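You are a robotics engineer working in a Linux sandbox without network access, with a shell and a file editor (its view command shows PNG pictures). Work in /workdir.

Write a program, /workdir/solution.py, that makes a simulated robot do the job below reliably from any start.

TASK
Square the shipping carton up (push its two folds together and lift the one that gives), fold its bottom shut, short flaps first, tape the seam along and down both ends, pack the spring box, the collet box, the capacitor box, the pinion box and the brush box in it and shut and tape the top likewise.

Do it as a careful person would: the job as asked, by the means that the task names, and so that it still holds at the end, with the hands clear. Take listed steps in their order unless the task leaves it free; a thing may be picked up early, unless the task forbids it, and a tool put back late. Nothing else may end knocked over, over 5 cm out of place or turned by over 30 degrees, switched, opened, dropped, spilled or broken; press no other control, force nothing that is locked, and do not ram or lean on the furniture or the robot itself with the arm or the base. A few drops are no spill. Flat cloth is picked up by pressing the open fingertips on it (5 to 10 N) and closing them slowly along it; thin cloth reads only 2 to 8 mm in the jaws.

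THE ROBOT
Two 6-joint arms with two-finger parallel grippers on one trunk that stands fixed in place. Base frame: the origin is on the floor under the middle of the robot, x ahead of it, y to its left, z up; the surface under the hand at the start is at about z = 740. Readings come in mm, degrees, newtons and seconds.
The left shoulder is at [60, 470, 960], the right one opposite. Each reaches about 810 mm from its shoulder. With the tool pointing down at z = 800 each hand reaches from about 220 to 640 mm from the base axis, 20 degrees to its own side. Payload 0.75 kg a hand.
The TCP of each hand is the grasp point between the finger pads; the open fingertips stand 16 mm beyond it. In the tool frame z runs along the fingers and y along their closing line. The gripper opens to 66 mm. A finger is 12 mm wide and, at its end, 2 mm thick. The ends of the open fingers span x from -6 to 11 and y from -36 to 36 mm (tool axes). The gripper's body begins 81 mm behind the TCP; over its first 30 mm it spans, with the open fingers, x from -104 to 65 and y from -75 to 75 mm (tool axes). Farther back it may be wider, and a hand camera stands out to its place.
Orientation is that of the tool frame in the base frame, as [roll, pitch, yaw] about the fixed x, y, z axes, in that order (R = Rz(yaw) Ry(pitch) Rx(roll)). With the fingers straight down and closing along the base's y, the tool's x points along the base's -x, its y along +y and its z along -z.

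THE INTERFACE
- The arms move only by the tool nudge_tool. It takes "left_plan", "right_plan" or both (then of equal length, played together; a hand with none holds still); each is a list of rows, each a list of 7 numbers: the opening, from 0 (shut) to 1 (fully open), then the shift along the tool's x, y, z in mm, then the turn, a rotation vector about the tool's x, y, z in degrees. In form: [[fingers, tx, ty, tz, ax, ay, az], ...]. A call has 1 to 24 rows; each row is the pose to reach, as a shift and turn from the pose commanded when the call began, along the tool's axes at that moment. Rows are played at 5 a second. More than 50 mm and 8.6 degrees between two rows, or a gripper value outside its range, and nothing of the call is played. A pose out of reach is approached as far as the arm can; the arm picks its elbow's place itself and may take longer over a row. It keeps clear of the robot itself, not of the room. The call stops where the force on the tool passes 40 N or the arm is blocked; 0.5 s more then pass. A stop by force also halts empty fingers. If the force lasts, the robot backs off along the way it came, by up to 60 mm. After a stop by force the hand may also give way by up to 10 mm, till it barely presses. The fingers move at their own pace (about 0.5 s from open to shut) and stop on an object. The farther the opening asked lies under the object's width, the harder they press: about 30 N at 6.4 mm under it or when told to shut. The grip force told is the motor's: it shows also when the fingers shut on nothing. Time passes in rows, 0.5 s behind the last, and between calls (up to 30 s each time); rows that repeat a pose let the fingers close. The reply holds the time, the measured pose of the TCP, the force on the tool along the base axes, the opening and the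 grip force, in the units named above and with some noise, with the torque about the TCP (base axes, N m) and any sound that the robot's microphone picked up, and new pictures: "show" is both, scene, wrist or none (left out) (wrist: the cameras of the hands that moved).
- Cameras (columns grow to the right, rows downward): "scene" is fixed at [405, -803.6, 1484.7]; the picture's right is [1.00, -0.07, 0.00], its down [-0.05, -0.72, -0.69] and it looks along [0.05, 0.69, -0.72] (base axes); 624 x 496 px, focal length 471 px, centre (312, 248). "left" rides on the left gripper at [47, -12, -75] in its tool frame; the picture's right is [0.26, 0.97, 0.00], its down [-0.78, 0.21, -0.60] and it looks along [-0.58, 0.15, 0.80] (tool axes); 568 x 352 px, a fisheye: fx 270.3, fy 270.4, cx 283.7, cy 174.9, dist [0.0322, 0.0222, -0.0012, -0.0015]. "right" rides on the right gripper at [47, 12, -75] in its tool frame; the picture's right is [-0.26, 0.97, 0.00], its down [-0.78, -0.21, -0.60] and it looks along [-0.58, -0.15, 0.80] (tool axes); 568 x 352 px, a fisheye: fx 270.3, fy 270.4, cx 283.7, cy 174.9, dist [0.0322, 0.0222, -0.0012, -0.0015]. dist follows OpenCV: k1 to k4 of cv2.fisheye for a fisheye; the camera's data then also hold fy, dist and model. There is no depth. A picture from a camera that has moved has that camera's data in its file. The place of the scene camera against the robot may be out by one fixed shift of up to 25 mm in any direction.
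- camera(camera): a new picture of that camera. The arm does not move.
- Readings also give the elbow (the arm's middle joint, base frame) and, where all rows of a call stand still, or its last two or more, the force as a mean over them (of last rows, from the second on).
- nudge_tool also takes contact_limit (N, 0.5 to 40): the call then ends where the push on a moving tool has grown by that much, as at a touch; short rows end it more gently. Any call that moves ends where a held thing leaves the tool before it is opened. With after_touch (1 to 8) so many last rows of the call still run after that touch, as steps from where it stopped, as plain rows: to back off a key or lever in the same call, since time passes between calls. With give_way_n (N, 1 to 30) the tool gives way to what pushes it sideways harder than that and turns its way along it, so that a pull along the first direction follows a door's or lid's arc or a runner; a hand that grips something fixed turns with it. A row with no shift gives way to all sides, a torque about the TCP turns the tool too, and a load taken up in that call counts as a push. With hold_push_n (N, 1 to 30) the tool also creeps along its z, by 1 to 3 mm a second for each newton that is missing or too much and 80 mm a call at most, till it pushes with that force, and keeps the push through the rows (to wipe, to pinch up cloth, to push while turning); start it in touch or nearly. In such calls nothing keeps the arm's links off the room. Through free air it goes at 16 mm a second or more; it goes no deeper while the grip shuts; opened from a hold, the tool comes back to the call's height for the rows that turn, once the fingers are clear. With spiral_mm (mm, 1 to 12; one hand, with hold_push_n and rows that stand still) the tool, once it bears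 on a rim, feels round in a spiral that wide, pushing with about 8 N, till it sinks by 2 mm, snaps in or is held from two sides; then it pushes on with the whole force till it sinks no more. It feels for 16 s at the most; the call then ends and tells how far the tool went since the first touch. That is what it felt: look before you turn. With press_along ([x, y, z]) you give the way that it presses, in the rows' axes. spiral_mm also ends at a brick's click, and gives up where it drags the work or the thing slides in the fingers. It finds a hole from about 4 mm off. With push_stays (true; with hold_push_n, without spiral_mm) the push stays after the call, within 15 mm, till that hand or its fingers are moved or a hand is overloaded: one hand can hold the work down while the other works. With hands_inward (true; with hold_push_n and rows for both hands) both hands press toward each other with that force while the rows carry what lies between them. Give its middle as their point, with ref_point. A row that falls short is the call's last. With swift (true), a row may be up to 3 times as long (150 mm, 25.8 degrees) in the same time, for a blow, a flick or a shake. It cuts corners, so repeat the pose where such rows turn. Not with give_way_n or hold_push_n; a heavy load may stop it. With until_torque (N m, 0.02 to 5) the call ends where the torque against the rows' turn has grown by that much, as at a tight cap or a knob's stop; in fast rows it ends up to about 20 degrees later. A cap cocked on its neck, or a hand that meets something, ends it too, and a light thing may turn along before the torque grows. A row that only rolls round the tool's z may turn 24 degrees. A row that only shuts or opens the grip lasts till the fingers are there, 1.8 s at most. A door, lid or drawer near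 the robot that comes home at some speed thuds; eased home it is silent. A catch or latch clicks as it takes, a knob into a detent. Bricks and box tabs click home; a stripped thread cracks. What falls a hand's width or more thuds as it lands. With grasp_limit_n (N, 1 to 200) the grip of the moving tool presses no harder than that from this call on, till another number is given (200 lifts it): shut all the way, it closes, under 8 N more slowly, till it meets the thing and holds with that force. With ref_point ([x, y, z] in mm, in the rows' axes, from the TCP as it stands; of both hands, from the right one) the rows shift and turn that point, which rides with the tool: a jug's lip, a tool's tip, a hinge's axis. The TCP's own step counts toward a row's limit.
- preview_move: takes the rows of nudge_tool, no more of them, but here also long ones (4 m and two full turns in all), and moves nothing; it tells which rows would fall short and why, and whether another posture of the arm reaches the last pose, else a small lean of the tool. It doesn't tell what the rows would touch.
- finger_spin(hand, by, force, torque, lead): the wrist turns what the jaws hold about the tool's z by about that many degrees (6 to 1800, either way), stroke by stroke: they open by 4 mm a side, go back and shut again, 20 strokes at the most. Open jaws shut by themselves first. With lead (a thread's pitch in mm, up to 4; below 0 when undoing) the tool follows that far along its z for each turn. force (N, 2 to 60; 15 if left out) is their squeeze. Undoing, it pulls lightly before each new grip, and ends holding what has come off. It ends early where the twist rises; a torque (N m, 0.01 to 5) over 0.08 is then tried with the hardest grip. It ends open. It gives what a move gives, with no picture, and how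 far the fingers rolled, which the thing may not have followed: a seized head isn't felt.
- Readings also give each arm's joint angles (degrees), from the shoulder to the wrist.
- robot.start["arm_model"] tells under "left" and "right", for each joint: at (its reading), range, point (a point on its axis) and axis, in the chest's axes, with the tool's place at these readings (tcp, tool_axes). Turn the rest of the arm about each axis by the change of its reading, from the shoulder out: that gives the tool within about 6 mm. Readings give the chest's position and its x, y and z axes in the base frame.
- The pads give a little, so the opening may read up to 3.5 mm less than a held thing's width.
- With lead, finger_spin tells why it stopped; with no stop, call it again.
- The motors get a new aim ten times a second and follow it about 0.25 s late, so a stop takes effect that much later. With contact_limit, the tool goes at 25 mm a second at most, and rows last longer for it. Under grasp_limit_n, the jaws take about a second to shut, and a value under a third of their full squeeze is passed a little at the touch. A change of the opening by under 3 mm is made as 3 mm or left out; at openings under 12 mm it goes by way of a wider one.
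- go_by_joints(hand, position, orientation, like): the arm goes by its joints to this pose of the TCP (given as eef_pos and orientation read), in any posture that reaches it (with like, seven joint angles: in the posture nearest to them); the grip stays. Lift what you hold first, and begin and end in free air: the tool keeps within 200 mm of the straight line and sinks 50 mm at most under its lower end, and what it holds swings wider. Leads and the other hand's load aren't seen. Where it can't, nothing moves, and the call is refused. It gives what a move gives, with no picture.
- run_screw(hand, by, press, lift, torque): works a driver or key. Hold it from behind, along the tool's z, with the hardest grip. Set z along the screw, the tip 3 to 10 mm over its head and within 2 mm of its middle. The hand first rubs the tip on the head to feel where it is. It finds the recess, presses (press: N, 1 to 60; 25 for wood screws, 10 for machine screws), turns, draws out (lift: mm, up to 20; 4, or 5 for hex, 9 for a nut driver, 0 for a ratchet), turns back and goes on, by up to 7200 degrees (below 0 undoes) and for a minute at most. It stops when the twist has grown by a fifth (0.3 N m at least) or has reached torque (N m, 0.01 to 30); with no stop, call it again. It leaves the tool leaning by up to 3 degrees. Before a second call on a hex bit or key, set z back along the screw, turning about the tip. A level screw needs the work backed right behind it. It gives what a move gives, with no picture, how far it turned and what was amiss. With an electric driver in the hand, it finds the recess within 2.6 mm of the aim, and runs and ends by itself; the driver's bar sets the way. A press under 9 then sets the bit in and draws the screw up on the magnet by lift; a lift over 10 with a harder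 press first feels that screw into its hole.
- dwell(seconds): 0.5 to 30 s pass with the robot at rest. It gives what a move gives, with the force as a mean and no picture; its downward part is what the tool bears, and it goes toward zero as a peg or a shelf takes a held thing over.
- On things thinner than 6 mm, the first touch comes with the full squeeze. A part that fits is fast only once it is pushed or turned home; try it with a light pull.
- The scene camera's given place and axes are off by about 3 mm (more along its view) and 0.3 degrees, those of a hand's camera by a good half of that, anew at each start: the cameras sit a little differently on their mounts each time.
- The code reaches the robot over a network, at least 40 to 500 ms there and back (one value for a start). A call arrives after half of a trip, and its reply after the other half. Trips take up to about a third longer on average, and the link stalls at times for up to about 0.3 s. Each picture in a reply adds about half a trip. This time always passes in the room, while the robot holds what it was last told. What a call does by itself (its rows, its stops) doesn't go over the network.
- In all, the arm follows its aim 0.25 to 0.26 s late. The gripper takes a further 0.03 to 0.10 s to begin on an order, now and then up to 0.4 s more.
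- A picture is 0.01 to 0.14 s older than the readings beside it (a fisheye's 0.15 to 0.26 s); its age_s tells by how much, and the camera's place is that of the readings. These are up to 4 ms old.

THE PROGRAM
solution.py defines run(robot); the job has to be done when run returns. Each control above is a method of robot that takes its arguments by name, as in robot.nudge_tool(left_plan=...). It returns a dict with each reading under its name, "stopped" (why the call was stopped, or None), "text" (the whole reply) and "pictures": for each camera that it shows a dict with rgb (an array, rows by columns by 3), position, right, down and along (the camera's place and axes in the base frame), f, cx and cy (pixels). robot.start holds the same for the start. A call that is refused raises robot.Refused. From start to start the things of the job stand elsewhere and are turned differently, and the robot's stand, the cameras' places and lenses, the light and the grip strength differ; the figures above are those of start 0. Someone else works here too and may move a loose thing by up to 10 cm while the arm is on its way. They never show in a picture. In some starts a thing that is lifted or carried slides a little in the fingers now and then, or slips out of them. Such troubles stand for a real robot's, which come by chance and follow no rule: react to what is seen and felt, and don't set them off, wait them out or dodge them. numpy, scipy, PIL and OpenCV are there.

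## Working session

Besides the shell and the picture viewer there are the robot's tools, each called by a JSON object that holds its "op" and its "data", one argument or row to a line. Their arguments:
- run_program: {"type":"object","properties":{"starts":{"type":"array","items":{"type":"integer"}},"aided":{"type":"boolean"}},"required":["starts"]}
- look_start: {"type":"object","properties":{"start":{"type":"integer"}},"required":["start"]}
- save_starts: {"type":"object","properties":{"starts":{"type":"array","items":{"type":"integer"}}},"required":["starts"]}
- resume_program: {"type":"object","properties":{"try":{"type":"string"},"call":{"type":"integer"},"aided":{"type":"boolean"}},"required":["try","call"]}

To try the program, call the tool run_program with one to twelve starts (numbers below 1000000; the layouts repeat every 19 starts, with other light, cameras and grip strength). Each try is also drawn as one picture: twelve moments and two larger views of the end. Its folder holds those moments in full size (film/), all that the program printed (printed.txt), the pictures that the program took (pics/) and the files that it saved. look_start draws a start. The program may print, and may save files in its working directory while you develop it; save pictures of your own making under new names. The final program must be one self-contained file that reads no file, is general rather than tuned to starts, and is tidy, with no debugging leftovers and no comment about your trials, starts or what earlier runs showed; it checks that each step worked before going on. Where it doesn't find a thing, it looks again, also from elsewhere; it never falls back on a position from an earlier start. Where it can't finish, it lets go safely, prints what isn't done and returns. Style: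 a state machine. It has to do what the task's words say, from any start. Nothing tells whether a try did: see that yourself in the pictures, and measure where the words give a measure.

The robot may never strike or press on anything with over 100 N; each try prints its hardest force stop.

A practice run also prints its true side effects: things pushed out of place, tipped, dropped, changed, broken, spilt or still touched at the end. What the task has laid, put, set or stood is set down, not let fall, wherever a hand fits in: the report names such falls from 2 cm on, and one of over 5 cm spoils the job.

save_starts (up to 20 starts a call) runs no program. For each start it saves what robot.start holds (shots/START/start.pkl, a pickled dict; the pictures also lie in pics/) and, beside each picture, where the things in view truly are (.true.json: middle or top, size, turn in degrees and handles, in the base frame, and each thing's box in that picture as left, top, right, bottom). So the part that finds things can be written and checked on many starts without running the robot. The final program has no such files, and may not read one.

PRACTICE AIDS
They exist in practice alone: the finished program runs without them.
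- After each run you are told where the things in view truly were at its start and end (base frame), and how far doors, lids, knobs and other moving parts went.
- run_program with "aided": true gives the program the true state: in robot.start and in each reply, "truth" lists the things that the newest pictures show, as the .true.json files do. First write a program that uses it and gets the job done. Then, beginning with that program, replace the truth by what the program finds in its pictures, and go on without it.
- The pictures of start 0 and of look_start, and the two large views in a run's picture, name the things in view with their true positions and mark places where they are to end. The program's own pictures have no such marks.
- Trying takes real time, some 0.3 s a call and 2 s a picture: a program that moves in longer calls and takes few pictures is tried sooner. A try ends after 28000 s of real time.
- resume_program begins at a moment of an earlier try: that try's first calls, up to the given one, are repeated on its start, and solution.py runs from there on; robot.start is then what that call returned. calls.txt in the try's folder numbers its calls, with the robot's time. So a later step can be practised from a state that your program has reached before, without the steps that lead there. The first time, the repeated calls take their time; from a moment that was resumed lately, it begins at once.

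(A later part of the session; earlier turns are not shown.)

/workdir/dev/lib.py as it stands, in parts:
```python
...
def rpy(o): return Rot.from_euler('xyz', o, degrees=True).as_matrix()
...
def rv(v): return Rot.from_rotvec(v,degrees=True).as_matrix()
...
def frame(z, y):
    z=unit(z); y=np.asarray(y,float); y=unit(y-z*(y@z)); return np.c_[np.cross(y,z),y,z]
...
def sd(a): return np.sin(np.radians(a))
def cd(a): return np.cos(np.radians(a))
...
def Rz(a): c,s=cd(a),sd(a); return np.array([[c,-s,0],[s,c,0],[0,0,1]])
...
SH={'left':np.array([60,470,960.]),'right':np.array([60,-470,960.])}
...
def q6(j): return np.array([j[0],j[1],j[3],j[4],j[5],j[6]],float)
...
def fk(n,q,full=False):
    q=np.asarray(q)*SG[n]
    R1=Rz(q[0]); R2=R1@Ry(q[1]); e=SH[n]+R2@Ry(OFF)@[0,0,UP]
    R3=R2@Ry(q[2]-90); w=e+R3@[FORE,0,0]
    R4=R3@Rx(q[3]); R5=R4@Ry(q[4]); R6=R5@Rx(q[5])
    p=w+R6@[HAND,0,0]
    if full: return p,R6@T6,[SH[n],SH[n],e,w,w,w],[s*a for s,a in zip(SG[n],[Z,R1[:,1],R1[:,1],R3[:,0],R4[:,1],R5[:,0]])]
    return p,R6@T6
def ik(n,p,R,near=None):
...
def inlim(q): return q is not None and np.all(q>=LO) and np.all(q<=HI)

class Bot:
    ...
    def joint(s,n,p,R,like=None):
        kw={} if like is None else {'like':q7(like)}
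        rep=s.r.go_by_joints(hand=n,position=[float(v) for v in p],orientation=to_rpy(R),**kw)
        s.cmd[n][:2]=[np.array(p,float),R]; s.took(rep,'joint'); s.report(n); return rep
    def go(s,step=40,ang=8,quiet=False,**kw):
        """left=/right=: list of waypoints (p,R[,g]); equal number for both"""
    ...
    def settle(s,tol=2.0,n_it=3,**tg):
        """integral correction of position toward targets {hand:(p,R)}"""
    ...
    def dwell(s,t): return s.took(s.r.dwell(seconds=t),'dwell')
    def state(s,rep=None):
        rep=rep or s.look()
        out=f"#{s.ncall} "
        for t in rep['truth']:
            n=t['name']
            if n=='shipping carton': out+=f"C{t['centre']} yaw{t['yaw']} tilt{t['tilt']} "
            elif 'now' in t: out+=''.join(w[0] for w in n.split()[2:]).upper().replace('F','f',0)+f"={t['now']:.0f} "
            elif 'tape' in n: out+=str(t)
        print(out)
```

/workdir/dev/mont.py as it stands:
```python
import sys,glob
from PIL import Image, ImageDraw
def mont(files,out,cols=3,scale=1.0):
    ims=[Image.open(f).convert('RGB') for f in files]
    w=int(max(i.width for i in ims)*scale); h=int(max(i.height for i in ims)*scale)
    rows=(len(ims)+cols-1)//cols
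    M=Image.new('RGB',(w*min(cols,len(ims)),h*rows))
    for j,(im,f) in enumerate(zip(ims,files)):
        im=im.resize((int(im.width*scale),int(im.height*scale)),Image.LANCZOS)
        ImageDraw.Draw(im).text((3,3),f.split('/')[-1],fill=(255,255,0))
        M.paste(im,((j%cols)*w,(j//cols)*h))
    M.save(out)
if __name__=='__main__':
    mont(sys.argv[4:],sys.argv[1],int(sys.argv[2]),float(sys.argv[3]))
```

{"op": "run_program", "data": {
  "starts": [2],
  "aided": true
}}

```text
start 2: the program ran to its end; ended at 20 s after 25 calls; force stops 0; side effects: sp carton left is still touched; picture: runs/004_start2/film.png
truly, at the start (base frame, mm): shipping carton middle [418.0, -123.0, 742.0], turned -68.0 degrees; spring box middle [561.0, 25.0, 753.0], turned -179.0 degrees; shipping carton inside top [379.0, -138.0, 818.0], turned -68.0 degrees; collet box middle [368.0, 153.0, 755.0], turned -89.0 degrees; capacitor box middle [404.0, 54.0, 756.0], turned 13.0 degrees; pinion box middle [285.0, 187.0, 758.0], turned 83.0 degrees; brush box middle [524.0, 211.0, 752.0], turned -101.0 degrees; shipping carton left bottom flap middle [328.0, -121.0, 748.0], turned to 0.0 degrees (shut 90.0, open 0.0); shipping carton front bottom flap middle [338.0, -155.0, 742.0], turned to 0.0 degrees (shut 90.0, open 0.0); shipping carton left wall middle [405.0, -90.0, 748.0], turned to 2.0 degrees (shut 90.0, open 0.0); shipping carton back bottom flap middle [394.0, -294.0, 751.0], turned to 0.0 degrees (shut 90.0, open 0.0); shipping carton left top flap middle [481.0, -59.0, 748.0], turned to 0.0 degrees (shut 90.0, open 0.0); shipping carton back wall middle [474.0, -262.0, 751.0], turned to 178.0 degrees (shut 90.0, open 0.0); shipping carton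 front top flap middle [498.0, -90.0, 742.0], turned to 0.0 degrees (shut 90.0, open 0.0); shipping carton right bottom flap middle [411.0, -325.0, 744.0], turned to -0.0 degrees (shut 90.0, open 0.0); shipping carton right wall middle [487.0, -294.0, 744.0], turned to 2.0 degrees (shut 90.0, open 0.0)
truly, at the end (base frame, mm): shipping carton middle [421.0, -129.0, 742.0], turned -69.0 degrees; spring box middle [561.0, 25.0, 753.0], turned -179.0 degrees; shipping carton inside top [382.0, -145.0, 818.0], turned -69.0 degrees; collet box middle [368.0, 153.0, 755.0], turned -89.0 degrees; capacitor box middle [404.0, 55.0, 756.0], turned 13.0 degrees; pinion box middle [285.0, 187.0, 758.0], turned 83.0 degrees; brush box middle [524.0, 211.0, 752.0], turned -101.0 degrees; shipping carton left wall middle [409.0, -97.0, 748.0], turned to 2.0 degrees (shut 90.0, open 0.0); shipping carton right wall middle [489.0, -302.0, 744.0], turned to 2.0 degrees (shut 90.0, open 0.0); shipping carton left bottom flap middle [332.0, -127.0, 748.0], turned to 0.0 degrees (shut 90.0, open 0.0); red tape gun middle [563.0, -497.0, 769.0], turned 19.0 degrees; shipping carton left top flap middle [485.0, -67.0, 748.0], turned to 0.0 degrees (shut 90.0, open 0.0); shipping carton right bottom flap middle [412.0, -332.0, 744.0], turned to -0.0 degrees (shut 90.0, open 0.0); shipping carton right top flap middle [566.0, -272.0, 744.0], turned to -0.0 degrees (shut 90.0, open 0.0); shipping carton back wall middle [476.0, -269.0, 751.0], turned to 178.0 degrees (shut 90.0, open 0.0); shipping carton front bottom flap middle [341.0, -161.0, 742.0], turned to 0.0 degrees (shut 90.0, open 0.0)
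truly, parts that move: shipping carton left bottom flap turns from 90 (shut) to 0 (open) degrees: 0 at the start, 0 to 0 on the way, 0 at the end; shipping carton front bottom flap turns from 90 (shut) to 0 (open) degrees: 0 at the start, 0 to 0 on the way, 0 at the end; shipping carton left wall turns from 90 (shut) to 0 (open) degrees: 2 at the start, 2 to 2 on the way, 2 at the end; shipping carton back bottom flap turns from 90 (shut) to 0 (open) degrees: 0 at the start, 0 to 0 on the way, 0 at the end; shipping carton left top flap turns from 90 (shut) to 0 (open) degrees: 0 at the start, 0 to 0 on the way, 0 at the end; shipping carton back wall turns from 90 (shut) to 0 (open) degrees: 178 at the start, 178 to 178 on the way, 178 at the end; shipping carton front top flap turns from 90 (shut) to 0 (open) degrees: 0 at the start, 0 to 0 on the way, 0 at the end; shipping carton right bottom flap turns from 90 (shut) to 0 (open) degrees: -0 at the start, -0 to -0 on the way, -0 at the end
': [740.0, 798.0], 'handles': [[480.0, -544.0, 769.0]]}LBF=0 RBF=-0 LTF=0 RTF=-0 BW=178 FBF=0 
#14 t=14.6 l at [367.2  -1.4 759.4] d=[-0.6  5.8  2.5] r=[0.6 0.2 0. ] F=[-9.2 17.8 18. ] op=40.0  
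#14 t=14.6 r at [ 526.4 -389.6  761. ] d=[-3.7 -5.1  4.3] r=[0.1 1.1 0.2] F=[-2.9 -4.3 18.3] op=38.1  
#15 C[418.0, -123.0, 742.0] yaw-68.0 tilt0 LW=2 RW=2 {'name': 'red tape gun', 'centre': [563.0, -497.0, 769.0], 'size': [307.0, 125.0, 58.0], 'yaw': 19.0, 'tilt': 0, 'foot_top_z': [740.0, 798.0], 'handles': [[480.0, -544.0, 769.0]]}LBF=0 RBF=-0 LTF=0 RTF=-0 BW=178 FBF=0 
#16 t=15.7 l at [368.6  -3.6 759.7] d=[-1.1  8.3  2.8] r=[ 0.9  0.5 -0.1] F=[-12.4  22.2  21.6] op=40.3  
#16 t=15.7 r at [ 526.3 -389.6  760.9] d=[-1.9 -9.7  4.2] r=[ 0.1  0.9 -0.1] F=[-1.5 -5.4 17. ] op=38.1  
#17 C[418.0, -123.0, 742.0] yaw-68.0 tilt0 LW=2 RW=2 {'name': 'red tape gun', 'centre': [563.0, -497.0, 769.0], 'size': [307.0, 125.0, 58.0], 'yaw': 19.0, 'tilt': 0, 'foot_top_z': [740.0, 798.0], 'handles': [[480.0, -544.0, 769.0]]}LBF=0 LTF=0 RBF=-0 RTF=-0 BW=178 FBF=0 
#18 t=16.9 l at [371.6  -7.7 759.6] d=[0.  8.8 2.7] r=[ 1.   0.5 -0. ] F=[-12.7  23.1  22.1] op=40.3  
#18 t=16.9 r at [ 526.  -389.5  760.8] d=[ -0.4 -14.3   4.1] r=[-0.1  0.5 -0.5] F=[ 0.2 -6.3 16.4] op=38.4  
#19 C[418.0, -123.0, 742.0] yaw-68.0 tilt0 LW=2 RW=2 {'name': 'red tape gun', 'centre': [563.0, -497.0, 769.0], 'size': [307.0, 125.0, 58.0], 'yaw': 19.0, 'tilt': 0, 'foot_top_z': [740.0, 798.0], 'handles': [[480.0, -544.0, 769.0]]}LBF=0 LTF=0 RBF=-0 RTF=-0 BW=178 FBF=0 
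#20 t=18.0 l at [374.8 -12.2 759.6] d=[1.3 8.9 2.7] r=[0.8 0.4 0.3] F=[-12.7  22.8  23.3] op=40.3  
#20 t=18.0 r at [ 525.7 -389.4  760.6] d=[  1.2 -18.8   3.9] r=[-0.3  0.3 -1. ] F=[ 0.2 -7.5 16.2] op=38.4  
#21 C[419.0, -125.0, 742.0] yaw-68.0 tilt0 LW=2 RW=2 LBF=0 {'name': 'red tape gun', 'centre': [563.0, -497.0, 769.0], 'size': [307.0, 125.0, 58.0], 'yaw': 19.0, 'tilt': 0, 'foot_top_z': [740.0, 798.0], 'handles': [[480.0, -544.0, 769.0]]}LTF=0 RBF=-0 RTF=-0 BW=178 FBF=0 
#22 t=19.2 l at [377.5 -16.4 759.8] d=[2.2 9.4 2.9] r=[0.7 0.4 0.4] F=[-11.9  22.7  22.5] op=40.3  
#22 t=19.2 r at [ 525.6 -389.1  760.6] d=[  3.  -23.2   3.9] r=[-0.5  0.1 -1.6] F=[ 0.7 -9.  16. ] op=38.7  
#23 C[421.0, -129.0, 742.0] yaw-69.0 tilt0 LW=2 RW=2 LBF=0 {'name': 'red tape gun', 'centre': [563.0, -497.0, 769.0], 'size': [307.0, 125.0, 58.0], 'yaw': 19.0, 'tilt': 0, 'foot_top_z': [740.0, 798.0], 'handles': [[480.0, -544.0, 769.0]]}LTF=0 RBF=-0 RTF=-0 BW=178 FBF=0
```

```bash
cd /workdir && sed -i "s/elif 'tape' in n: out+=str(t)/elif 'tape' in n and gun: out+=str(t)/; s/def state(s,rep=None)/def state(s,rep=None,gun=False)/" dev/lib.py && grep -v 'C\[' runs/004_start2/printed.txt | head -20; python3 dev/mont.py view/a.png 3 1.0 $(ls runs/004_start2/pics/*left.png | tail -n +2)  $(ls runs/004_start2/pics/*right.png | tail -n +2)
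```

```text
[ 54.8  44.   86.3  12.8  25.8 -23.6] [   0.9   46.3   81.5   26.    64.2 -125.1]
#1 t=1.7 l at [368.3   8.3 869. ] d=[ 1.5  4.5 -5.5] r=[0.8 0.7 0.6] F=[ 0.7 -0.8  2.7] op=65.9  
#2 t=4.7 r at [ 520.4 -388.1  866.9] d=[-5.   0.8 -7.6] r=[-0.3  1.3  0.2] F=[-7.1  0.5  1. ] op=65.9  
#3 t=6.3 l at [367.8   7.3 788.7] d=[ 1.   3.5 -5.8] r=[0.7 0.4 0.4] F=[ 1.1 -0.8  3.5] op=40.0  
#3 t=6.3 r at [ 523.3 -387.6  789.9] d=[-2.1  1.3 -4.6] r=[-0.1  0.7  0.3] F=[1.1 1.1 3. ] op=40.0  
   settled left [-1.1  0.5 -2.5] # 6
   settled right [-0.  -0.1 -0.7] # 6
#7 t=10.2 l at [366.1   3.5 766.1] d=[ 0.1  6.1 -5.8] r=[0.8 0.3 0.2] F=[-3.6  4.3  5.2] op=40.0  
#7 t=10.2 r at [ 524.9 -389.3  764.9] d=[-7.1 -0.2 -6.8] r=[-0.3  1.3  0.2] F=[-9.3 -0.3  2.7] op=40.0  
#8 t=11.1 l at [366.2   1.9 763.7] d=[ 0.2  4.5 -3.2] r=[0.5 0.1 0.2] F=[-4.5  5.4  6.8] op=40.0  
#8 t=11.1 r at [ 525.4 -389.5  761.8] d=[-6.6 -0.4 -4.9] r=[-0.3  1.3  0.1] F=[-8.2  0.6  6.8] op=39.7  
#9 t=11.9 l at [366.8  -0.2 760.7] d=[ 0.8  2.4 -1.2] r=[ 0.2 -0.2  0.1] F=[-3.4  4.7  7.7] op=40.0  
#9 t=11.9 r at [ 525.9 -389.4  761.5] d=[-6.1 -0.3 -0.2] r=[-0.2  1.3  0.2] F=[-16.7  -1.3  14.3] op=38.7  
#10 t=12.8 l at [366.9  -1.  759.6] d=[0.9 1.6 2.7] r=[ 0.  -0.3  0.1] F=[-2.7  4.4 11.4] op=40.0  
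#10 t=12.8 r at [ 526.1 -389.6  761.3] d=[-5.9 -0.5  4.6] r=[0.1 1.2 0.2] F=[-16.4  -1.8  17.9] op=38.4  
#14 t=14.6 l at [367.2  -1.4 759.4] d=[-0.6  5.8  2.5] r=[0.6 0.2 0. ] F=[-9.2 17.8 18. ] op=40.0  
#14 t=14.6 r at [ 526.4 -389.6  761. ] d=[-3.7 -5.1  4.3] r=[0.1 1.1 0.2] F=[-2.9 -4.3 18.3] op=38.1  
#16 t=15.7 l at [368.6  -3.6 759.7] d=[-1.1  8.3  2.8] r=[ 0.9  0.5 -0.1] F=[-12.4  22.2  21.6] op=40.3  
#16 t=15.7 r at [ 526.3 -389.6  760.9] d=[-1.9 -9.7  4.2] r=[ 0.1  0.9 -0.1] F=[-1.5 -5.4 17. ] op=38.1  
#18 t=16.9 l at [371.6  -7.7 759.6] d=[0.  8.8 2.7] r=[ 1.   0.5 -0. ] F=[-12.7  23.1  22.1] op=40.3  
```

View /workdir/view/a.png

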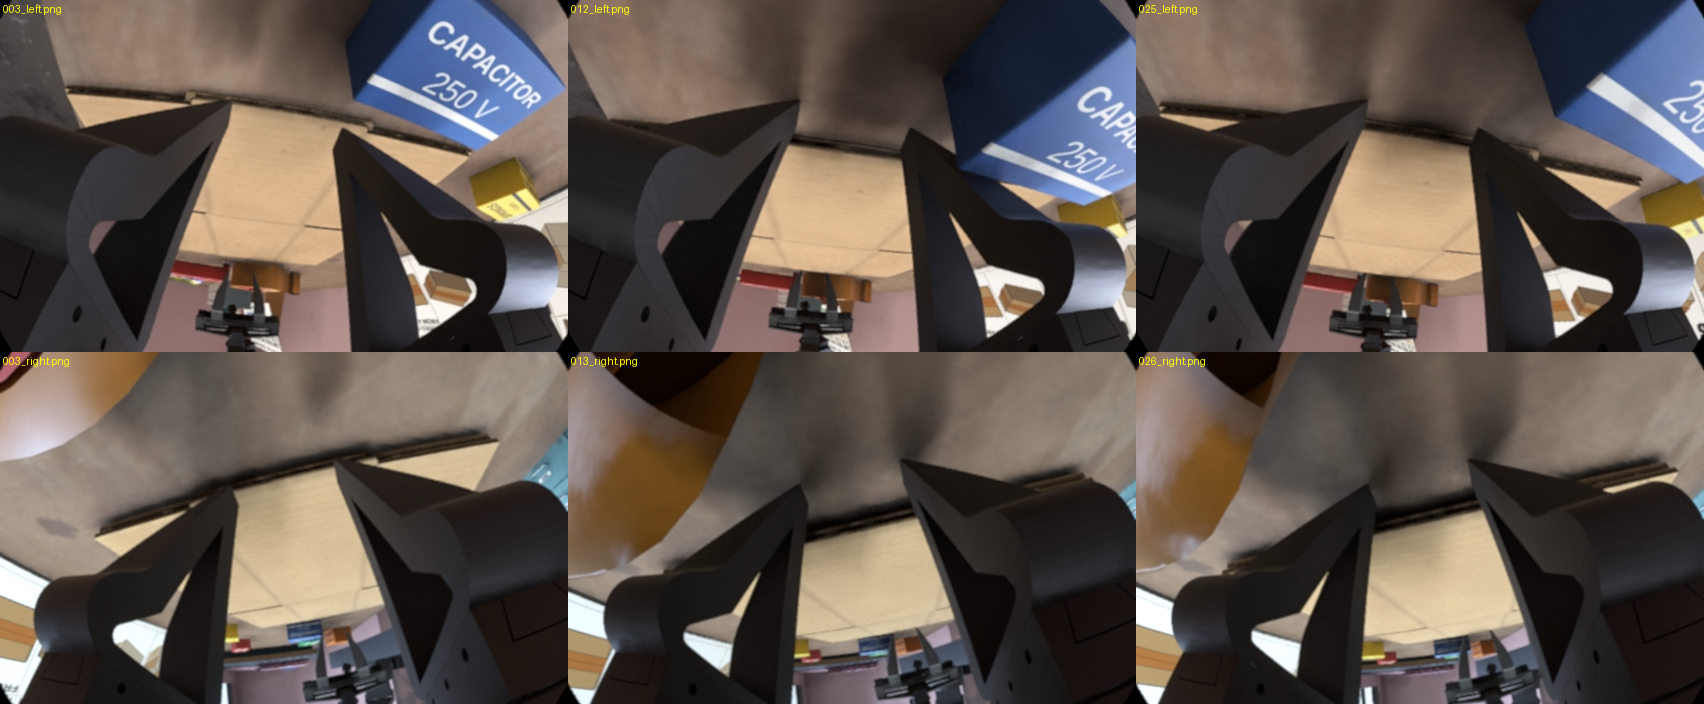

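```bash
cd /workdir && cat > solution.py <<'EOF'
import sys; sys.path.insert(0,'/workdir/dev')
from lib import *
def run(robot):
    b=Bot(robot); rng=np.random.default_rng(1)
    D=frame(-Z,[0,1,0])
    b.joint('left',[330,250,1000],D); b.joint('right',[330,-250,1000],D)
    for i in range(40):
        w={}
        for n,sg in (('left',1),('right',-1)):
            while True:
                p=np.array([rng.uniform(300,520),sg*rng.uniform(200,450),rng.uniform(900,1050)])
                R=rv(rng.uniform(-35,35,3))@D
                q=ik(n,p,R,b.q(n))
                if inlim(q) and abs(q[4])>20 and abs(q[3])<80: break
            w[n]=(p,R)
        b.go(quiet=True,**w,show='wrist' if i<20 else None)
        if i%4==0:
            b.dwell(1.0)
            for k in range(3):
                b.go(quiet=True,**{n:(b.cmd[n][0]+rng.normal(0,4,3),rv(rng.normal(0,1,3))@b.cmd[n][1]) for n in SH})
    print('done')
EOF
```

```text
(no output)
```

{"op": "run_program", "data": {
  "starts": [4],
  "aided": true
}}

```text
start 4: the program ran to its end; ended at 161 s after 82 calls; force stops 0; side effects: none; picture: runs/005_start4/film.png
truly, at the start (base frame, mm): shipping carton middle [471.0, -193.0, 742.0], turned -95.0 degrees; spring box middle [531.0, 100.0, 753.0], turned -130.0 degrees; shipping carton inside top [429.0, -190.0, 818.0], turned -95.0 degrees; collet box middle [452.0, 56.0, 755.0], turned 92.0 degrees; capacitor box middle [357.0, 45.0, 756.0], turned 25.0 degrees; pinion box middle [302.0, -48.0, 758.0], turned 63.0 degrees; brush box middle [323.0, 176.0, 752.0], turned -115.0 degrees; shipping carton front bottom flap middle [385.0, -186.0, 742.0], turned to 0.0 degrees (shut 90.0, open 0.0); shipping carton left bottom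 flap middle [392.0, -151.0, 748.0], turned to 0.0 degrees (shut 90.0, open 0.0); shipping carton back bottom flap middle [373.0, -335.0, 751.0], turned to 0.0 degrees (shut 90.0, open 0.0); shipping carton left wall middle [474.0, -158.0, 748.0], turned to 2.0 degrees (shut 90.0, open 0.0); shipping carton right bottom flap middle [374.0, -371.0, 744.0], turned to -0.0 degrees (shut 90.0, open 0.0); shipping carton back wall middle [459.0, -342.0, 751.0], turned to 178.0 degrees (shut 90.0, open 0.0); shipping carton right wall middle [456.0, -378.0, 744.0], turned to 2.0 degrees (shut 90.0, open 0.0); shipping carton left top flap middle [556.0, -165.0, 748.0], turned to 0.0 degrees (shut 90.0, open 0.0); shipping carton front top flap middle [557.0, -200.0, 742.0], turned to 0.0 degrees (shut 90.0, open 0.0)
truly, at the end (base frame, mm): shipping carton middle [471.0, -193.0, 742.0], turned -95.0 degrees; spring box middle [531.0, 100.0, 753.0], turned -130.0 degrees; shipping carton inside top [429.0, -190.0, 818.0], turned -95.0 degrees; collet box middle [452.0, 56.0, 755.0], turned 92.0 degrees; capacitor box middle [357.0, 45.0, 756.0], turned 25.0 degrees; pinion box middle [302.0, -48.0, 758.0], turned 63.0 degrees; brush box middle [323.0, 176.0, 752.0], turned -115.0 degrees; shipping carton front bottom flap middle [385.0, -186.0, 742.0], turned to 0.0 degrees (shut 90.0, open 0.0); shipping carton left bottom flap middle [392.0, -151.0, 748.0], turned to 0.0 degrees (shut 90.0, open 0.0); shipping carton back bottom flap middle [373.0, -335.0, 751.0], turned to 0.0 degrees (shut 90.0, open 0.0); shipping carton left wall middle [474.0, -158.0, 748.0], turned to 2.0 degrees (shut 90.0, open 0.0); shipping carton back wall middle [459.0, -342.0, 751.0],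 turned to 178.0 degrees (shut 90.0, open 0.0); shipping carton right bottom flap middle [374.0, -371.0, 744.0], turned to -0.0 degrees (shut 90.0, open 0.0); shipping carton right wall middle [456.0, -378.0, 744.0], turned to 2.0 degrees (shut 90.0, open 0.0); shipping carton left top flap middle [556.0, -165.0, 748.0], turned to 0.0 degrees (shut 90.0, open 0.0); shipping carton front top flap middle [557.0, -200.0, 742.0], turned to 0.0 degrees (shut 90.0, open 0.0)
truly, parts that move: shipping carton front bottom flap turns from 90 (shut) to 0 (open) degrees: 0 at the start, 0 to 0 on the way, 0 at the end; shipping carton left bottom flap turns from 90 (shut) to 0 (open) degrees: 0 at the start, 0 to 0 on the way, 0 at the end; shipping carton back bottom flap turns from 90 (shut) to 0 (open) degrees: 0 at the start, 0 to 0 on the way, 0 at the end; shipping carton left wall turns from 90 (shut) to 0 (open) degrees: 2 at the start, 2 to 2 on the way, 2 at the end; shipping carton right bottom flap turns from 90 (shut) to 0 (open) degrees: -0 at the start, -0 to -0 on the way, -0 at the end; shipping carton back wall turns from 90 (shut) to 0 (open) degrees: 178 at the start, 178 to 178 on the way, 178 at the end; shipping carton right wall turns from 90 (shut) to 0 (open) degrees: 2 at the start, 2 to 2 on the way, 2 at the end; shipping carton left top flap turns from 90 (shut) to 0 (open) degrees: 0 at the start, 0 to 0 on the way, 0 at the end
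#1 t=1.6 l at [329.2 247.9 991.9] d=[-0.8 -2.1 -8.1] r=[ 1.   1.2 -0. ] F=[ 6.7 -6.1  0.8] op=66.0  
#2 t=2.9 r at [ 329.2 -248.   991.5] d=[-0.8  2.  -8.5] r=[-0.9  1.1  0.2] F=[6.  5.5 1.4] op=66.0  
done
```

```bash
cd /workdir && cat > dev/an1.py <<'EOF'
import sys; sys.path.insert(0,'/workdir/dev')
from lib import *
np.set_printoptions(precision=2)
def jac(n,q):
    p,R,P,A=fk(n,q,True)
    return np.array([np.r_[np.cross(a,(p-o)/1000),a] for o,a in zip(P,A)]).T
lg=pickle.load(open(sys.argv[1]+'/log.pkl','rb'))
for n in SH:
    D=[];T=[];V=[];Q=[];prev=None
    for e in lg[2:]:
        r=e['rep']; q=q6(r[n+'_joint angles']); p=np.array(r[n+'_eef_pos']); R=rpy(r[n+'_orientation'])
        qm=ik(n,p,R,q); qc=ik(n,e['cmd'][n][0],e['cmd'][n][1],q)
        tau=jac(n,q).T@np.r_[r[n+'_force'],r[n+'_ft_torque']]
        D.append(qc-qm);T.append(tau);Q.append(qm); V.append(qc-prev if prev is not None else 0*qc); prev=qc
    D,T,V,Q=map(np.array,(D,T,V,Q))
    print(n)
    for j in range(6):
        A=np.c_[D[:,j],np.ones(len(D))]; k,res,_,_=np.linalg.lstsq(A,T[:,j],rcond=None)
        big=np.abs(V[:,j])>3
        print(j,'tau/deg',k,'rms',np.std(T[:,j]-A@k).round(3),'| lag+',np.mean(D[big&(V[:,j]>0),j]).round(2),np.std(D[big&(V[:,j]>0),j]).round(2),'lag-',np.mean(D[big&(V[:,j]<0),j]).round(2),np.std(D[big&(V[:,j]<0),j]).round(2))
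    if n=='right':
        for i in range(22): print(lg[i+2]['kind'][:1],V[i].round(0),D[i],T[i])
EOF
python3 dev/an1.py runs/005_start4
```

```text
left
0 tau/deg [-0.36  0.07] rms 0.45 | lag+ 0.37 0.15 lag- -0.38 0.12
1 tau/deg [-0.08  0.12] rms 0.678 | lag+ -0.13 0.18 lag- -0.94 0.43
2 tau/deg [-3.81 -2.35] rms 1.143 | lag+ -0.14 0.28 lag- -1.28 0.25
3 tau/deg [ 0.17 -0.07] rms 0.279 | lag+ 0.51 0.24 lag- -0.29 0.31
4 tau/deg [1.64 0.07] rms 1.241 | lag+ 0.51 0.19 lag- -0.11 0.35
5 tau/deg [-0.12 -0.01] rms 0.07 | lag+ 0.4 0.22 lag- -0.44 0.38
right
0 tau/deg [-0.79 -0.05] rms 0.557 | lag+ 0.26 0.16 lag- -0.33 0.13
1 tau/deg [-0.11  0.12] rms 0.605 | lag+ -0.27 0.19 lag- -0.98 0.55
2 tau/deg [-3.97 -1.48] rms 1.114 | lag+ -0.16 0.39 lag- -1.01 0.26
3 tau/deg [-0.   -0.03] rms 0.267 | lag+ 0.42 0.28 lag- -0.41 0.33
4 tau/deg [1.71 0.14] rms 1.342 | lag+ 0.25 0.21 lag- -0.18 0.27
5 tau/deg [-0.12 -0.01] rms 0.056 | lag+ 0.35 0.26 lag- -0.34 0.32
n [ 0.  0.  0. -0.  0.  0.] [-0.04 -0.43 -1.07 -0.73  0.41 -0.26] [-0.86  0.94  2.79  0.26  2.25 -0.  ]
d [0. 0. 0. 0. 0. 0.] [-0.06 -0.75 -0.49 -0.26  0.06 -0.09] [-1.22  0.36  2.35  0.04  2.1   0.04]
n [ 0. -0.  1. -0.  0. -1.] [ 0.1  -1.14 -0.15 -0.14  0.33 -0.35] [ 0.37 -0.7  -1.78 -0.16 -1.38  0.04]
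n [-1.  1. -2.  1. -0. -2.] [-0.14 -0.7  -0.43  0.07  0.06 -0.15] [-1.15  0.87  3.    0.14  2.51  0.08]
n [-0. -1.  1.  0. -0.  0.] [-0.28 -1.24  0.4   0.05 -0.16  0.28] [ 0.31 -1.3  -1.85 -0.37 -1.    0.03]
n [-36. -66.  77.  49. -43. -13.] [-0.27 -1.17  0.18  0.56 -0.05 -0.17] [-0.49 -0.19 -2.21  0.32 -1.36  0.04]
n [ 30.  27. -32. -51.   9.  -8.] [ 0.11 -0.31 -0.97 -0.52  0.07 -0.77] [-1.3   0.38  2.85  0.2   1.76  0.08]
n [-18.   5.  16.  52. -38. -31.] [-0.38 -0.19 -0.    1.08 -0.29 -0.8 ] [ 0.36 -1.53 -1.39  0.36 -0.15  0.02]
n [ 36.  -2.   8. -43.  20. 109.] [ 0.12 -0.43 -0.63  0.21  0.06  0.05] [-0.19  0.57  2.62  0.31  1.27 -0.08]
d [0. 0. 0. 0. 0. 0.] [ 0.17 -0.43 -0.52  0.06  0.02  0.11] [-0.2   0.12  2.14  0.07  1.27 -0.1 ]
n [ 0. -1. -0.  0.  0.  2.] [ 0.41 -1.04 -0.59  0.04  0.06  0.38] [-0.35  1.11  1.84 -0.03  0.46 -0.1 ]
n [ 0. -0.  1. -1. -2.  0.] [ 0.39 -1.46  0.31 -0.32 -0.46  0.26] [ 0.02  0.08 -2.21 -0.23 -1.4  -0.05]
n [ 1. -0.  1. -1. -1.  1.] [ 0.29 -1.29  0.   -0.17 -0.05  0.33] [ 0.16  0.03 -2.72 -0.24 -1.68 -0.03]
n [  8.   6. -20. -18.   6. -17.] [ 0.42 -0.52 -0.87 -0.59  0.09 -0.46] [-1.31  0.51  2.71  0.49  1.63  0.14]
n [-16.  12. -29.  27.  45.  -6.] [-0.32 -0.4  -0.84  0.12  0.33  0.45] [-0.13  0.25  2.48  0.07  1.52 -0.08]
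n [-18.  10.  -1.  15.  -8. -16.] [-0.17 -0.39 -1.01  0.45  0.06 -0.12] [ 0.59  0.73  2.94 -0.07  1.98  0.09]
n [  9. -32.  45.  30. -63. -52.] [ 0.4  -1.45 -0.13  0.53 -0.28 -0.38] [-1.15  0.46 -2.55  0.2  -1.78  0.02]
d [0. 0. 0. 0. 0. 0.] [ 0.35 -1.39 -0.25  0.38 -0.09 -0.32] [-0.84  0.1  -2.63  0.31 -1.56  0.01]
n [-1. -0.  1.  1. -2. -3.] [-0.32 -1.44 -0.11  0.69 -0.19 -0.68] [-0.42  0.34 -2.51  0.39 -1.47  0.01]
n [-1.  2. -4. -2.  4.  1.] [-0.5  -0.05 -1.31  0.22  0.38 -0.15] [ 0.7   0.35  2.52 -0.32  1.41 -0.03]
n [ 1. -1.  1. -1. -0.  2.] [ 0.03 -1.18 -0.39  0.07 -0.33 -0.04] [-0.39  1.01 -0.22 -0.08 -0.49 -0.04]
n [ 21. -11.  24. -79.  18. 105.] [ 0.43 -0.25 -0.08 -0.38  0.49  0.16] [-0.27 -0.88 -0.93 -0.49  0.11 -0.07]
```

```bash
cd /workdir && cat > dev/vis.py <<'EOF'
import numpy as np, json, cv2
from lib import *
def load(f):
    f=f.replace('.png','').replace('.json','')
    d=json.load(open(f+'.json')); d={k:(np.array(v) if isinstance(v,list) else v) for k,v in d.items()}
    d['rgb']=cv2.imread(f+'.png')[:,:,::-1].copy(); return d
def camR(c):
    M=np.c_[c['right'],c['down'],c['along']]; u,_,v=np.linalg.svd(M); return u@v
def proj(c,P,R=None,t=None):
    R=camR(c) if R is None else R; t=c['position'] if t is None else t
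    v=(np.atleast_2d(P)-t)@R
    if 'dist' in c:
        r=np.hypot(v[:,0],v[:,1])+1e-9; th=np.arctan2(r,v[:,2]); k=c['dist']; t2=np.minimum(th,1.6)**2
        d=th*(1+t2*(k[0]+t2*(k[1]+t2*(k[2]+t2*k[3]))))
        return np.c_[c['cx']+c['f']*d*v[:,0]/r,c['cy']+c['fy']*d*v[:,1]/r]
    return np.c_[c['cx']+c['f']*v[:,0]/v[:,2],c['cy']+c['f']*v[:,1]/v[:,2]]
def rays(c,uv,R=None):
    R=camR(c) if R is None else R; uv=np.atleast_2d(uv).astype(float)
    x=(uv[:,0]-c['cx'])/c['f']; y=(uv[:,1]-c['cy'])/c.get('fy',c['f'])
    if 'dist' in c:
        d=np.hypot(x,y)+1e-9; th=d.copy(); k=c['dist']
        for i in range(12):
            t2=th*th; th=d/(1+t2*(k[0]+t2*(k[1]+t2*(k[2]+t2*k[3]))))
        v=np.c_[np.sin(th)*x/d,np.sin(th)*y/d,np.cos(th)]
    else:
        v=np.c_[x,y,np.ones(len(x))]; v/=np.linalg.norm(v,axis=1)[:,None]
    return v@R.T
def onplane(c,uv,z,R=None,t=None):
    t=c['position'] if t is None else t
    r=rays(c,uv,R); return t+r*((z-t[2])/r[:,2])[:,None]
def draw(im,c,segs,col=(0,255,0),s=1,R=None,t=None):
    for a,b in segs:
        uv=proj(c,np.linspace(a,b,12),R,t)
        if np.abs(uv).max()<5000: cv2.polylines(im,[np.round((uv+0.5)*s*16-8).astype(np.int32)],False,col,1,cv2.LINE_AA,4)
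def boxsegs(c,size,yaw):
    R=Rz(yaw); h=np.array(size)/2; P=lambda a,b,d:np.array(c)+R@(h*[a,b,d]); S=[]
    for a,b,a2,b2 in((1,1,1,-1),(1,-1,-1,-1),(-1,-1,-1,1),(-1,1,1,1)):
        S+=[(P(a,b,1),P(a2,b2,1)),(P(a,b,-1),P(a2,b2,-1)),(P(a,b,1),P(a,b,-1))]
    return S
def truthsegs(th):
    S=[]
    for t in th:
        if t['name'].endswith(' box'): S+=boxsegs(t['centre'],t['size'],t['yaw'])
        if t['name']=='shipping carton':
            S+=boxsegs(np.array(t['centre'])+Rz(t['yaw'])@[75,0,9],[370,246,0],t['yaw'])
    return S
EOF
python3 -c "
import sys; sys.path.insert(0,'dev')
from vis import *
import glob
th=json.load(open('shots/4/pics/000_scene.true.json'))['things']
fs=sorted(glob.glob('runs/005_start4/pics/*right.png'))[:6]+sorted(glob.glob('runs/005_start4/pics/*left.png'))[:6]
ims=[]
for f in fs:
    c=load(f); im=c['rgb'].copy(); draw(im,c,truthsegs(th)); ims.append(im)
M=np.vstack([np.hstack(ims[i:i+3]) for i in range(0,12,3)])
cv2.imwrite('view/a.png',M[:,:,::-1])
"
```

```text
(no output)
```

View /workdir/view/a.png

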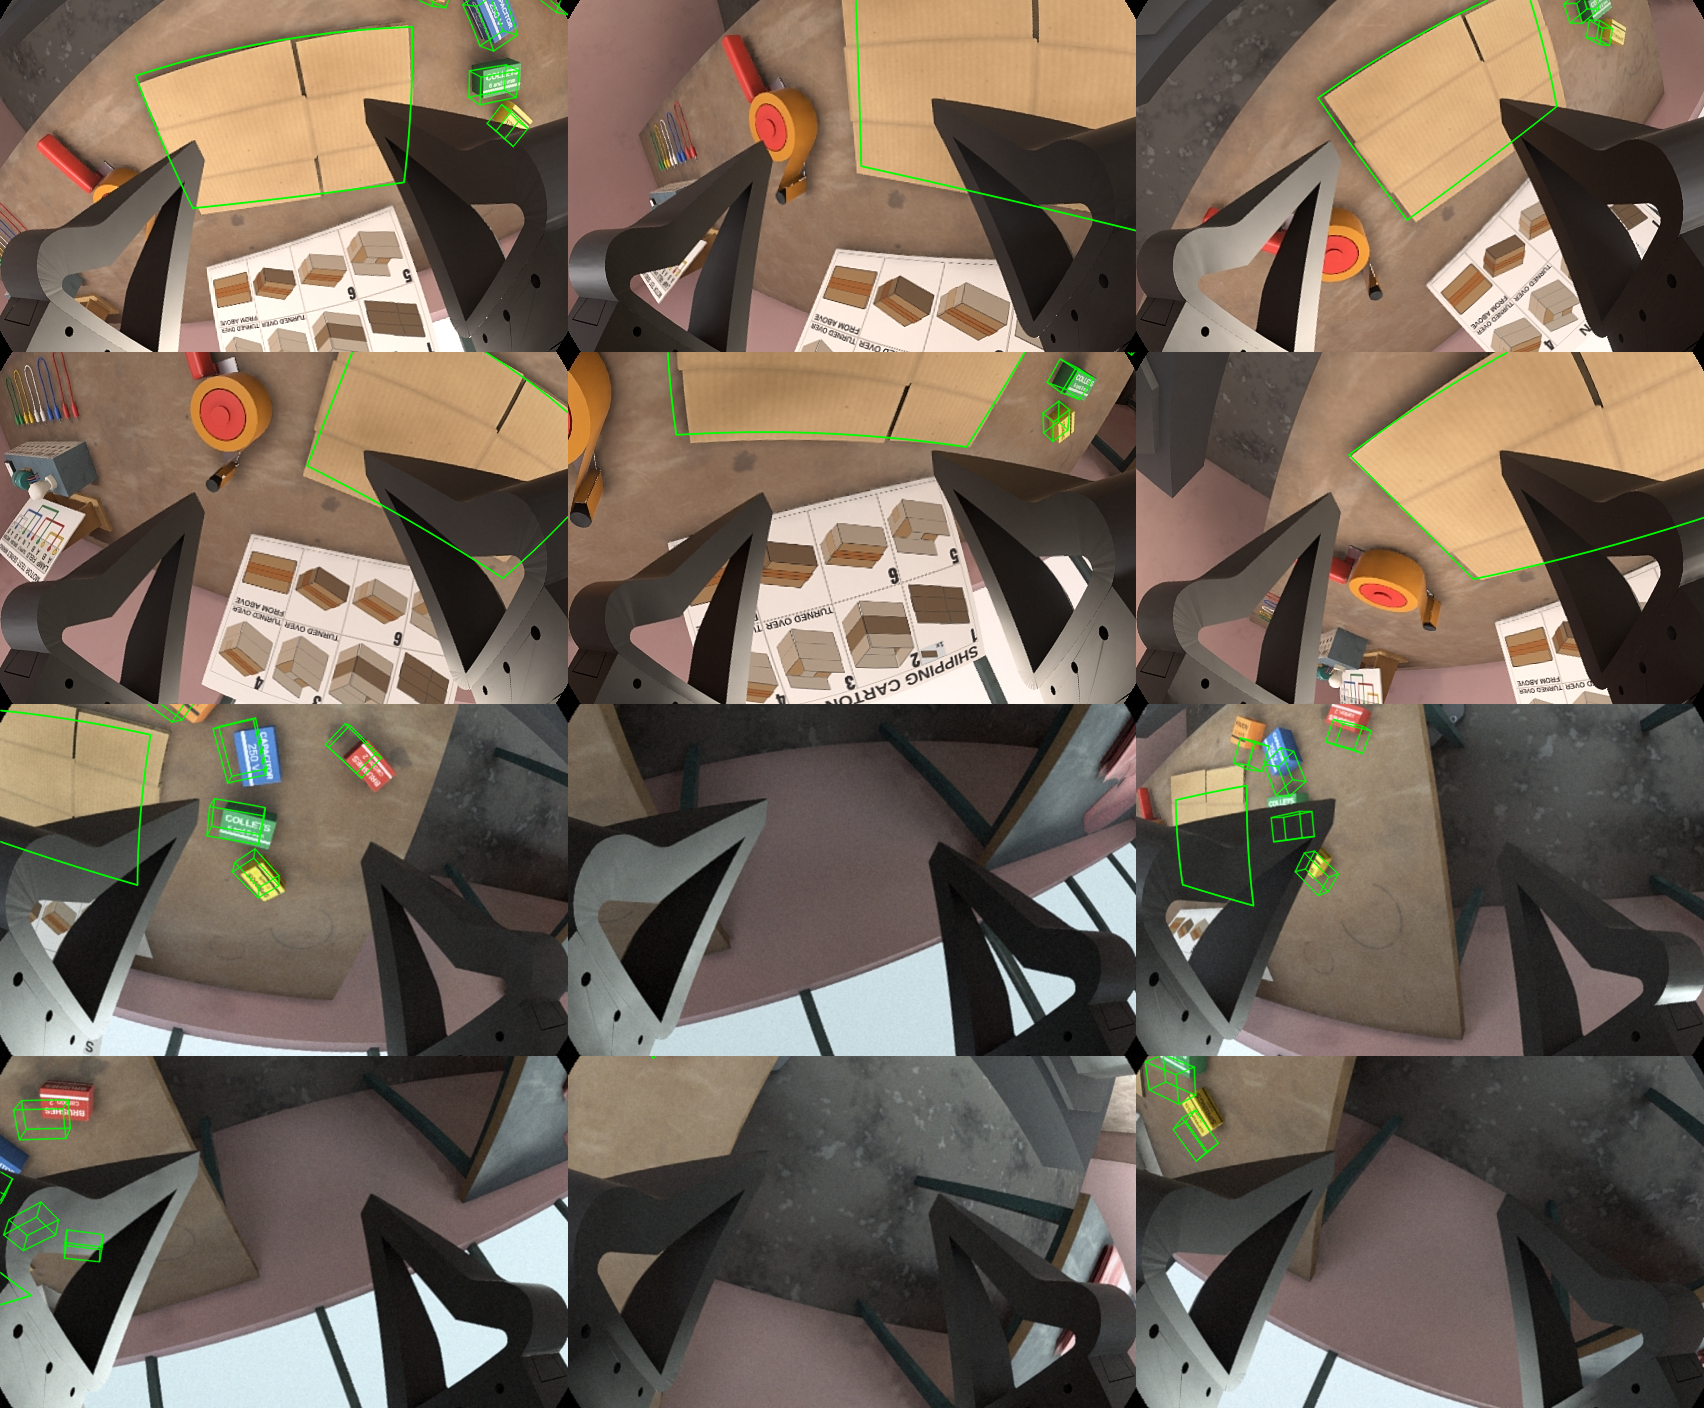

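```bash
cd /workdir && cat > solution.py <<'EOF'
import sys; sys.path.insert(0,'/workdir/dev')
from lib import *
def run(robot):
    b=Bot(robot)
    c=b.truth['shipping carton']; C=np.array(c['centre']); C[2]=740; X=np.array([cd(c['yaw']),sd(c['yaw']),0]); Y=np.cross(Z,X)
    P=lambda x,y,z: C+x*X+y*Y+z*Z
    RL=frame(-Z*cd(25)+X*sd(25),Y)
    RR=frame(-Z*cd(25)-X*sd(25),-Y)
    tip=lambda p,R: p-16*R[:,2]
    b.joint('left',tip(P(-130,0,120),RL),RL); b.joint('right',tip(P(280,0,120),RR),RR)
    b.go(left=(tip(P(-125,0,40),RL),RL,0.6),right=(tip(P(275,0,40),RR),RR,0.6),quiet=True)
    b.settle(tol=1,n_it=4,left=(tip(P(-122,0,8),RL),RL),right=(tip(P(272,0,9),RR),RR))
    b.go(left=(b.cmd['left'][0]+7*X,None),right=(b.cmd['right'][0]-40*X,None),show='both'); b.state(b.rep)
    p0=b.cmd['right'][0].copy()
    for a in (5,10,20,35,50,70,90):
        b.go(right=(p0+150*(X*(cd(a)-1)+Z*sd(a)),None),step=15,show='both'); b.state(b.rep)
    b.go(right=(b.cmd['right'][0]+120*X,None),step=15,show='both'); b.state(b.rep)
    b.dwell(5); b.state()
EOF
```

```text
(no output)
```

{"op": "run_program", "data": {
  "starts": [2],
  "aided": true
}}

```text
start 2: the program ran to its end; ended at 30 s after 18 calls; force stops 0; side effects: none; picture: runs/006_start2/film.png
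truly, at the start (base frame, mm): shipping carton middle [418.0, -123.0, 742.0], turned -68.0 degrees; spring box middle [561.0, 25.0, 753.0], turned -179.0 degrees; shipping carton inside top [379.0, -138.0, 818.0], turned -68.0 degrees; collet box middle [368.0, 153.0, 755.0], turned -89.0 degrees; capacitor box middle [404.0, 54.0, 756.0], turned 13.0 degrees; pinion box middle [285.0, 187.0, 758.0], turned 83.0 degrees; brush box middle [524.0, 211.0, 752.0], turned -101.0 degrees; shipping carton left bottom flap middle [328.0, -121.0, 748.0], turned to 0.0 degrees (shut 90.0, open 0.0); shipping carton front bottom flap middle [338.0, -155.0, 742.0], turned to 0.0 degrees (shut 90.0, open 0.0); shipping carton left wall middle [405.0, -90.0, 748.0], turned to 2.0 degrees (shut 90.0, open 0.0); shipping carton back bottom flap middle [394.0, -294.0, 751.0], turned to 0.0 degrees (shut 90.0, open 0.0); shipping carton left top flap middle [481.0, -59.0, 748.0], turned to 0.0 degrees (shut 90.0, open 0.0); shipping carton back wall middle [474.0, -262.0, 751.0], turned to 178.0 degrees (shut 90.0, open 0.0); shipping carton front top flap middle [498.0, -90.0, 742.0], turned to 0.0 degrees (shut 90.0, open 0.0); shipping carton right bottom flap middle [411.0, -325.0, 744.0], turned to -0.0 degrees (shut 90.0, open 0.0); shipping carton right wall middle [487.0, -294.0, 744.0], turned to 2.0 degrees (shut 90.0, open 0.0)
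truly, at the end (base frame, mm): shipping carton middle [420.0, -112.0, 742.0], turned -67.0 degrees; spring box middle [561.0, 25.0, 753.0], turned -179.0 degrees; shipping carton inside top [381.0, -128.0, 819.0], turned -67.0 degrees; collet box middle [368.0, 153.0, 755.0], turned -89.0 degrees; capacitor box middle [404.0, 54.0, 756.0], turned 13.0 degrees; pinion box middle [285.0, 187.0, 758.0], turned 83.0 degrees; brush box middle [524.0, 211.0, 752.0], turned -101.0 degrees; shipping carton left wall middle [406.0, -80.0, 748.0], turned to 2.0 degrees (shut 90.0, open 0.0); shipping carton left bottom flap middle [331.0, -112.0, 748.0], turned to 0.1 degrees (shut 90.0, open 0.0); shipping carton left top flap middle [482.0, -47.0, 748.0], turned to 0.1 degrees (shut 90.0, open 0.0); shipping carton front bottom flap middle [341.0, -146.0, 742.0], turned to 0.0 degrees (shut 90.0, open 0.0); shipping carton front top flap middle [500.0, -78.0, 742.0], turned to -0.0 degrees (shut 90.0, open 0.0); shipping carton right wall middle [493.0, -282.0, 744.0], turned to 2.0 degrees (shut 90.0, open 0.0); shipping carton back wall middle [479.0, -250.0, 751.0], turned to 178.0 degrees (shut 90.0, open 0.0); shipping carton right bottom flap middle [417.0, -314.0, 744.0], turned to 0.0 degrees (shut 90.0, open 0.0); shipping carton back bottom flap middle [400.0, -284.0, 751.0], turned to 0.4 degrees (shut 90.0, open 0.0)
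truly, parts that move: shipping carton left bottom flap turns from 90 (shut) to 0 (open) degrees: 0 at the start, 0 to 0.1 on the way, 0.1 at the end; shipping carton front bottom flap turns from 90 (shut) to 0 (open) degrees: 0 at the start, 0 to 0.2 on the way, 0 at the end; shipping carton left wall turns from 90 (shut) to 0 (open) degrees: 2 at the start, 2 to 2.1 on the way, 2 at the end; shipping carton back bottom flap turns from 90 (shut) to 0 (open) degrees: 0 at the start, 0 to 0.4 on the way, 0.4 at the end; shipping carton left top flap turns from 90 (shut) to 0 (open) degrees: 0 at the start, 0 to 0.1 on the way, 0.1 at the end; shipping carton back wall turns from 90 (shut) to 0 (open) degrees: 178 at the start, 178 to 178 on the way, 178 at the end; shipping carton front top flap turns from 90 (shut) to 0 (open) degrees: 0 at the start, 0 to 0.1 on the way, -0 at the end; shipping carton right bottom flap turns from 90 (shut) to 0 (open) degrees: -0 at the start, -0 to -0 on the way, 0 at the end
388.1  866.9] d=[-5.   0.8 -7.6] r=[-0.3  1.3  0.2] F=[-7.1  0.5  1. ] op=65.9  
   settled left [-1.9 -0.4 -1.7] # 7
   settled right [-0.6  0.2 -1.1] # 7
#8 t=10.5 l at [371.4  -9.6 764.7] d=[ -5.7   7.1 -10.3] r=[ 1.3  0.8 -0.2] F=[-7.  11.2  6.9] op=40.0  
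#8 t=10.5 r at [ 516.1 -363.5  761.4] d=[  3.4 -22.6  -9.6] r=[-0.6  0.7 -1.2] F=[11.5 -6.7 -0.7] op=40.0  
#8 C[417.0, -112.0, 742.0] yaw-68.0 tilt0 LW=2 RW=2 LBF=0 RBF=-0 LTF=0 BW=178 RTF=-0 FBF=0 
#9 t=11.6 r at [ 513.8 -363.6  768.4] d=[  1.3 -23.2 -15.7] r=[-0.7  1.1 -1.5] F=[11.8 -6.  -5.7] op=40.0  
#9 C[417.0, -112.0, 743.0] yaw-68.0 tilt1 LW=2 RW=2 LBF=0 RBF=-0 LTF=0 BW=178 RTF=-0 FBF=0 BBF=0 
#10 t=12.7 r at [ 513.8 -362.9  780.7] d=[  2.  -24.1 -16.4] r=[-0.9  0.9 -1.7] F=[12.3 -7.  -5.1] op=40.0  
#10 C[417.0, -112.0, 747.0] yaw-68.0 tilt3 LW=2 RW=2 LBF=0 RBF=-0 LTF=0 BW=178 RTF=-0 FBF=0 BBF=0 
#11 t=14.0 r at [ 513.5 -360.2  806.7] d=[  4.2 -27.7 -15.6] r=[-1.   0.8 -1.9] F=[13.1 -6.6 -3.6] op=40.0  
#11 C[417.0, -111.0, 754.0] yaw-68.0 tilt7 LW=2 RW=2 LBF=0 RBF=-0 LTF=0 BW=178 RTF=-0 FBF=0 BBF=0 
#12 t=15.4 r at [ 511.6 -353.7  843. ] d=[  9.1 -37.9 -14. ] r=[-1.4  0.3 -2.9] F=[ 12.4 -12.   -1.1] op=40.0  
#12 C[417.0, -109.0, 765.0] yaw-68.0 tilt12 LW=2 RW=2 LBF=0 RBF=-0 LTF=0 BW=178 RTF=-0 FBF=0 FTF=0 
#13 t=16.9 r at [ 508.6 -346.   872.7] d=[ 16.  -54.8 -13.2] r=[-2.1 -0.1 -4.3] F=[  5.6 -16.8   0.6] op=40.0  
#13 C[417.0, -107.0, 774.0] yaw-67.0 tilt17 LW=2 RW=2 LBF=0 LTF=0 RBF=-0 BW=178 RTF=-0 FBF=0 FTF=0 
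#14 t=18.6 r at [ 509.4 -338.8  894.7] d=[0. 0. 0.] r=[0. 0. 0.] F=[0.  0.8 2. ] op=40.0 stopped in row 4 (right hand): the arm was blocked (hand on something outside); the commanded pose is now the measured one stops so far: 1 stopped in row 4 (right hand): the arm was blocked (hand on something outside); the commanded pose is now the measured one
#14 C[418.0, -108.0, 766.0] yaw-67.0 tilt13 LW=2 LBF=0 RW=2 LTF=0 RBF=-0 BW=178 FBF=0 RTF=-0 FTF=0 
#15 t=21.4 r at [ 452.4 -205.8  906.4] d=[ -4.1  -4.  -14.6] r=[-0.8  1.6  0.1] F=[-0.7 -0.3 -4. ] op=40.0  stops so far: 1
#15 C[420.0, -112.0, 742.0] yaw-67.0 tilt0 LW=2 LBF=0 LTF=0 FBF=0 FTF=-0 BW=178 BBF=0 RW=2 BTF=0 
#16 t=23.9 r at [ 497.6 -312.7  917.9] d=[-3.8  0.4 -3.1] r=[ 0.1  0.5 -0.2] F=[-10.5  -0.9  -0.5] op=40.0  stops so far: 1
#16 C[420.0, -112.0, 742.0] yaw-67.0 tilt0 LW=2 LBF=0 LTF=0 FBF=0 FTF=-0 RW=2 BW=178 RBF=0 BBF=0 
#18 C[420.0, -112.0, 742.0] yaw-67.0 tilt0 LW=2 LBF=0 LTF=0 FBF=0 FTF=-0 RW=2 BW=178 RBF=0 BBF=0
```

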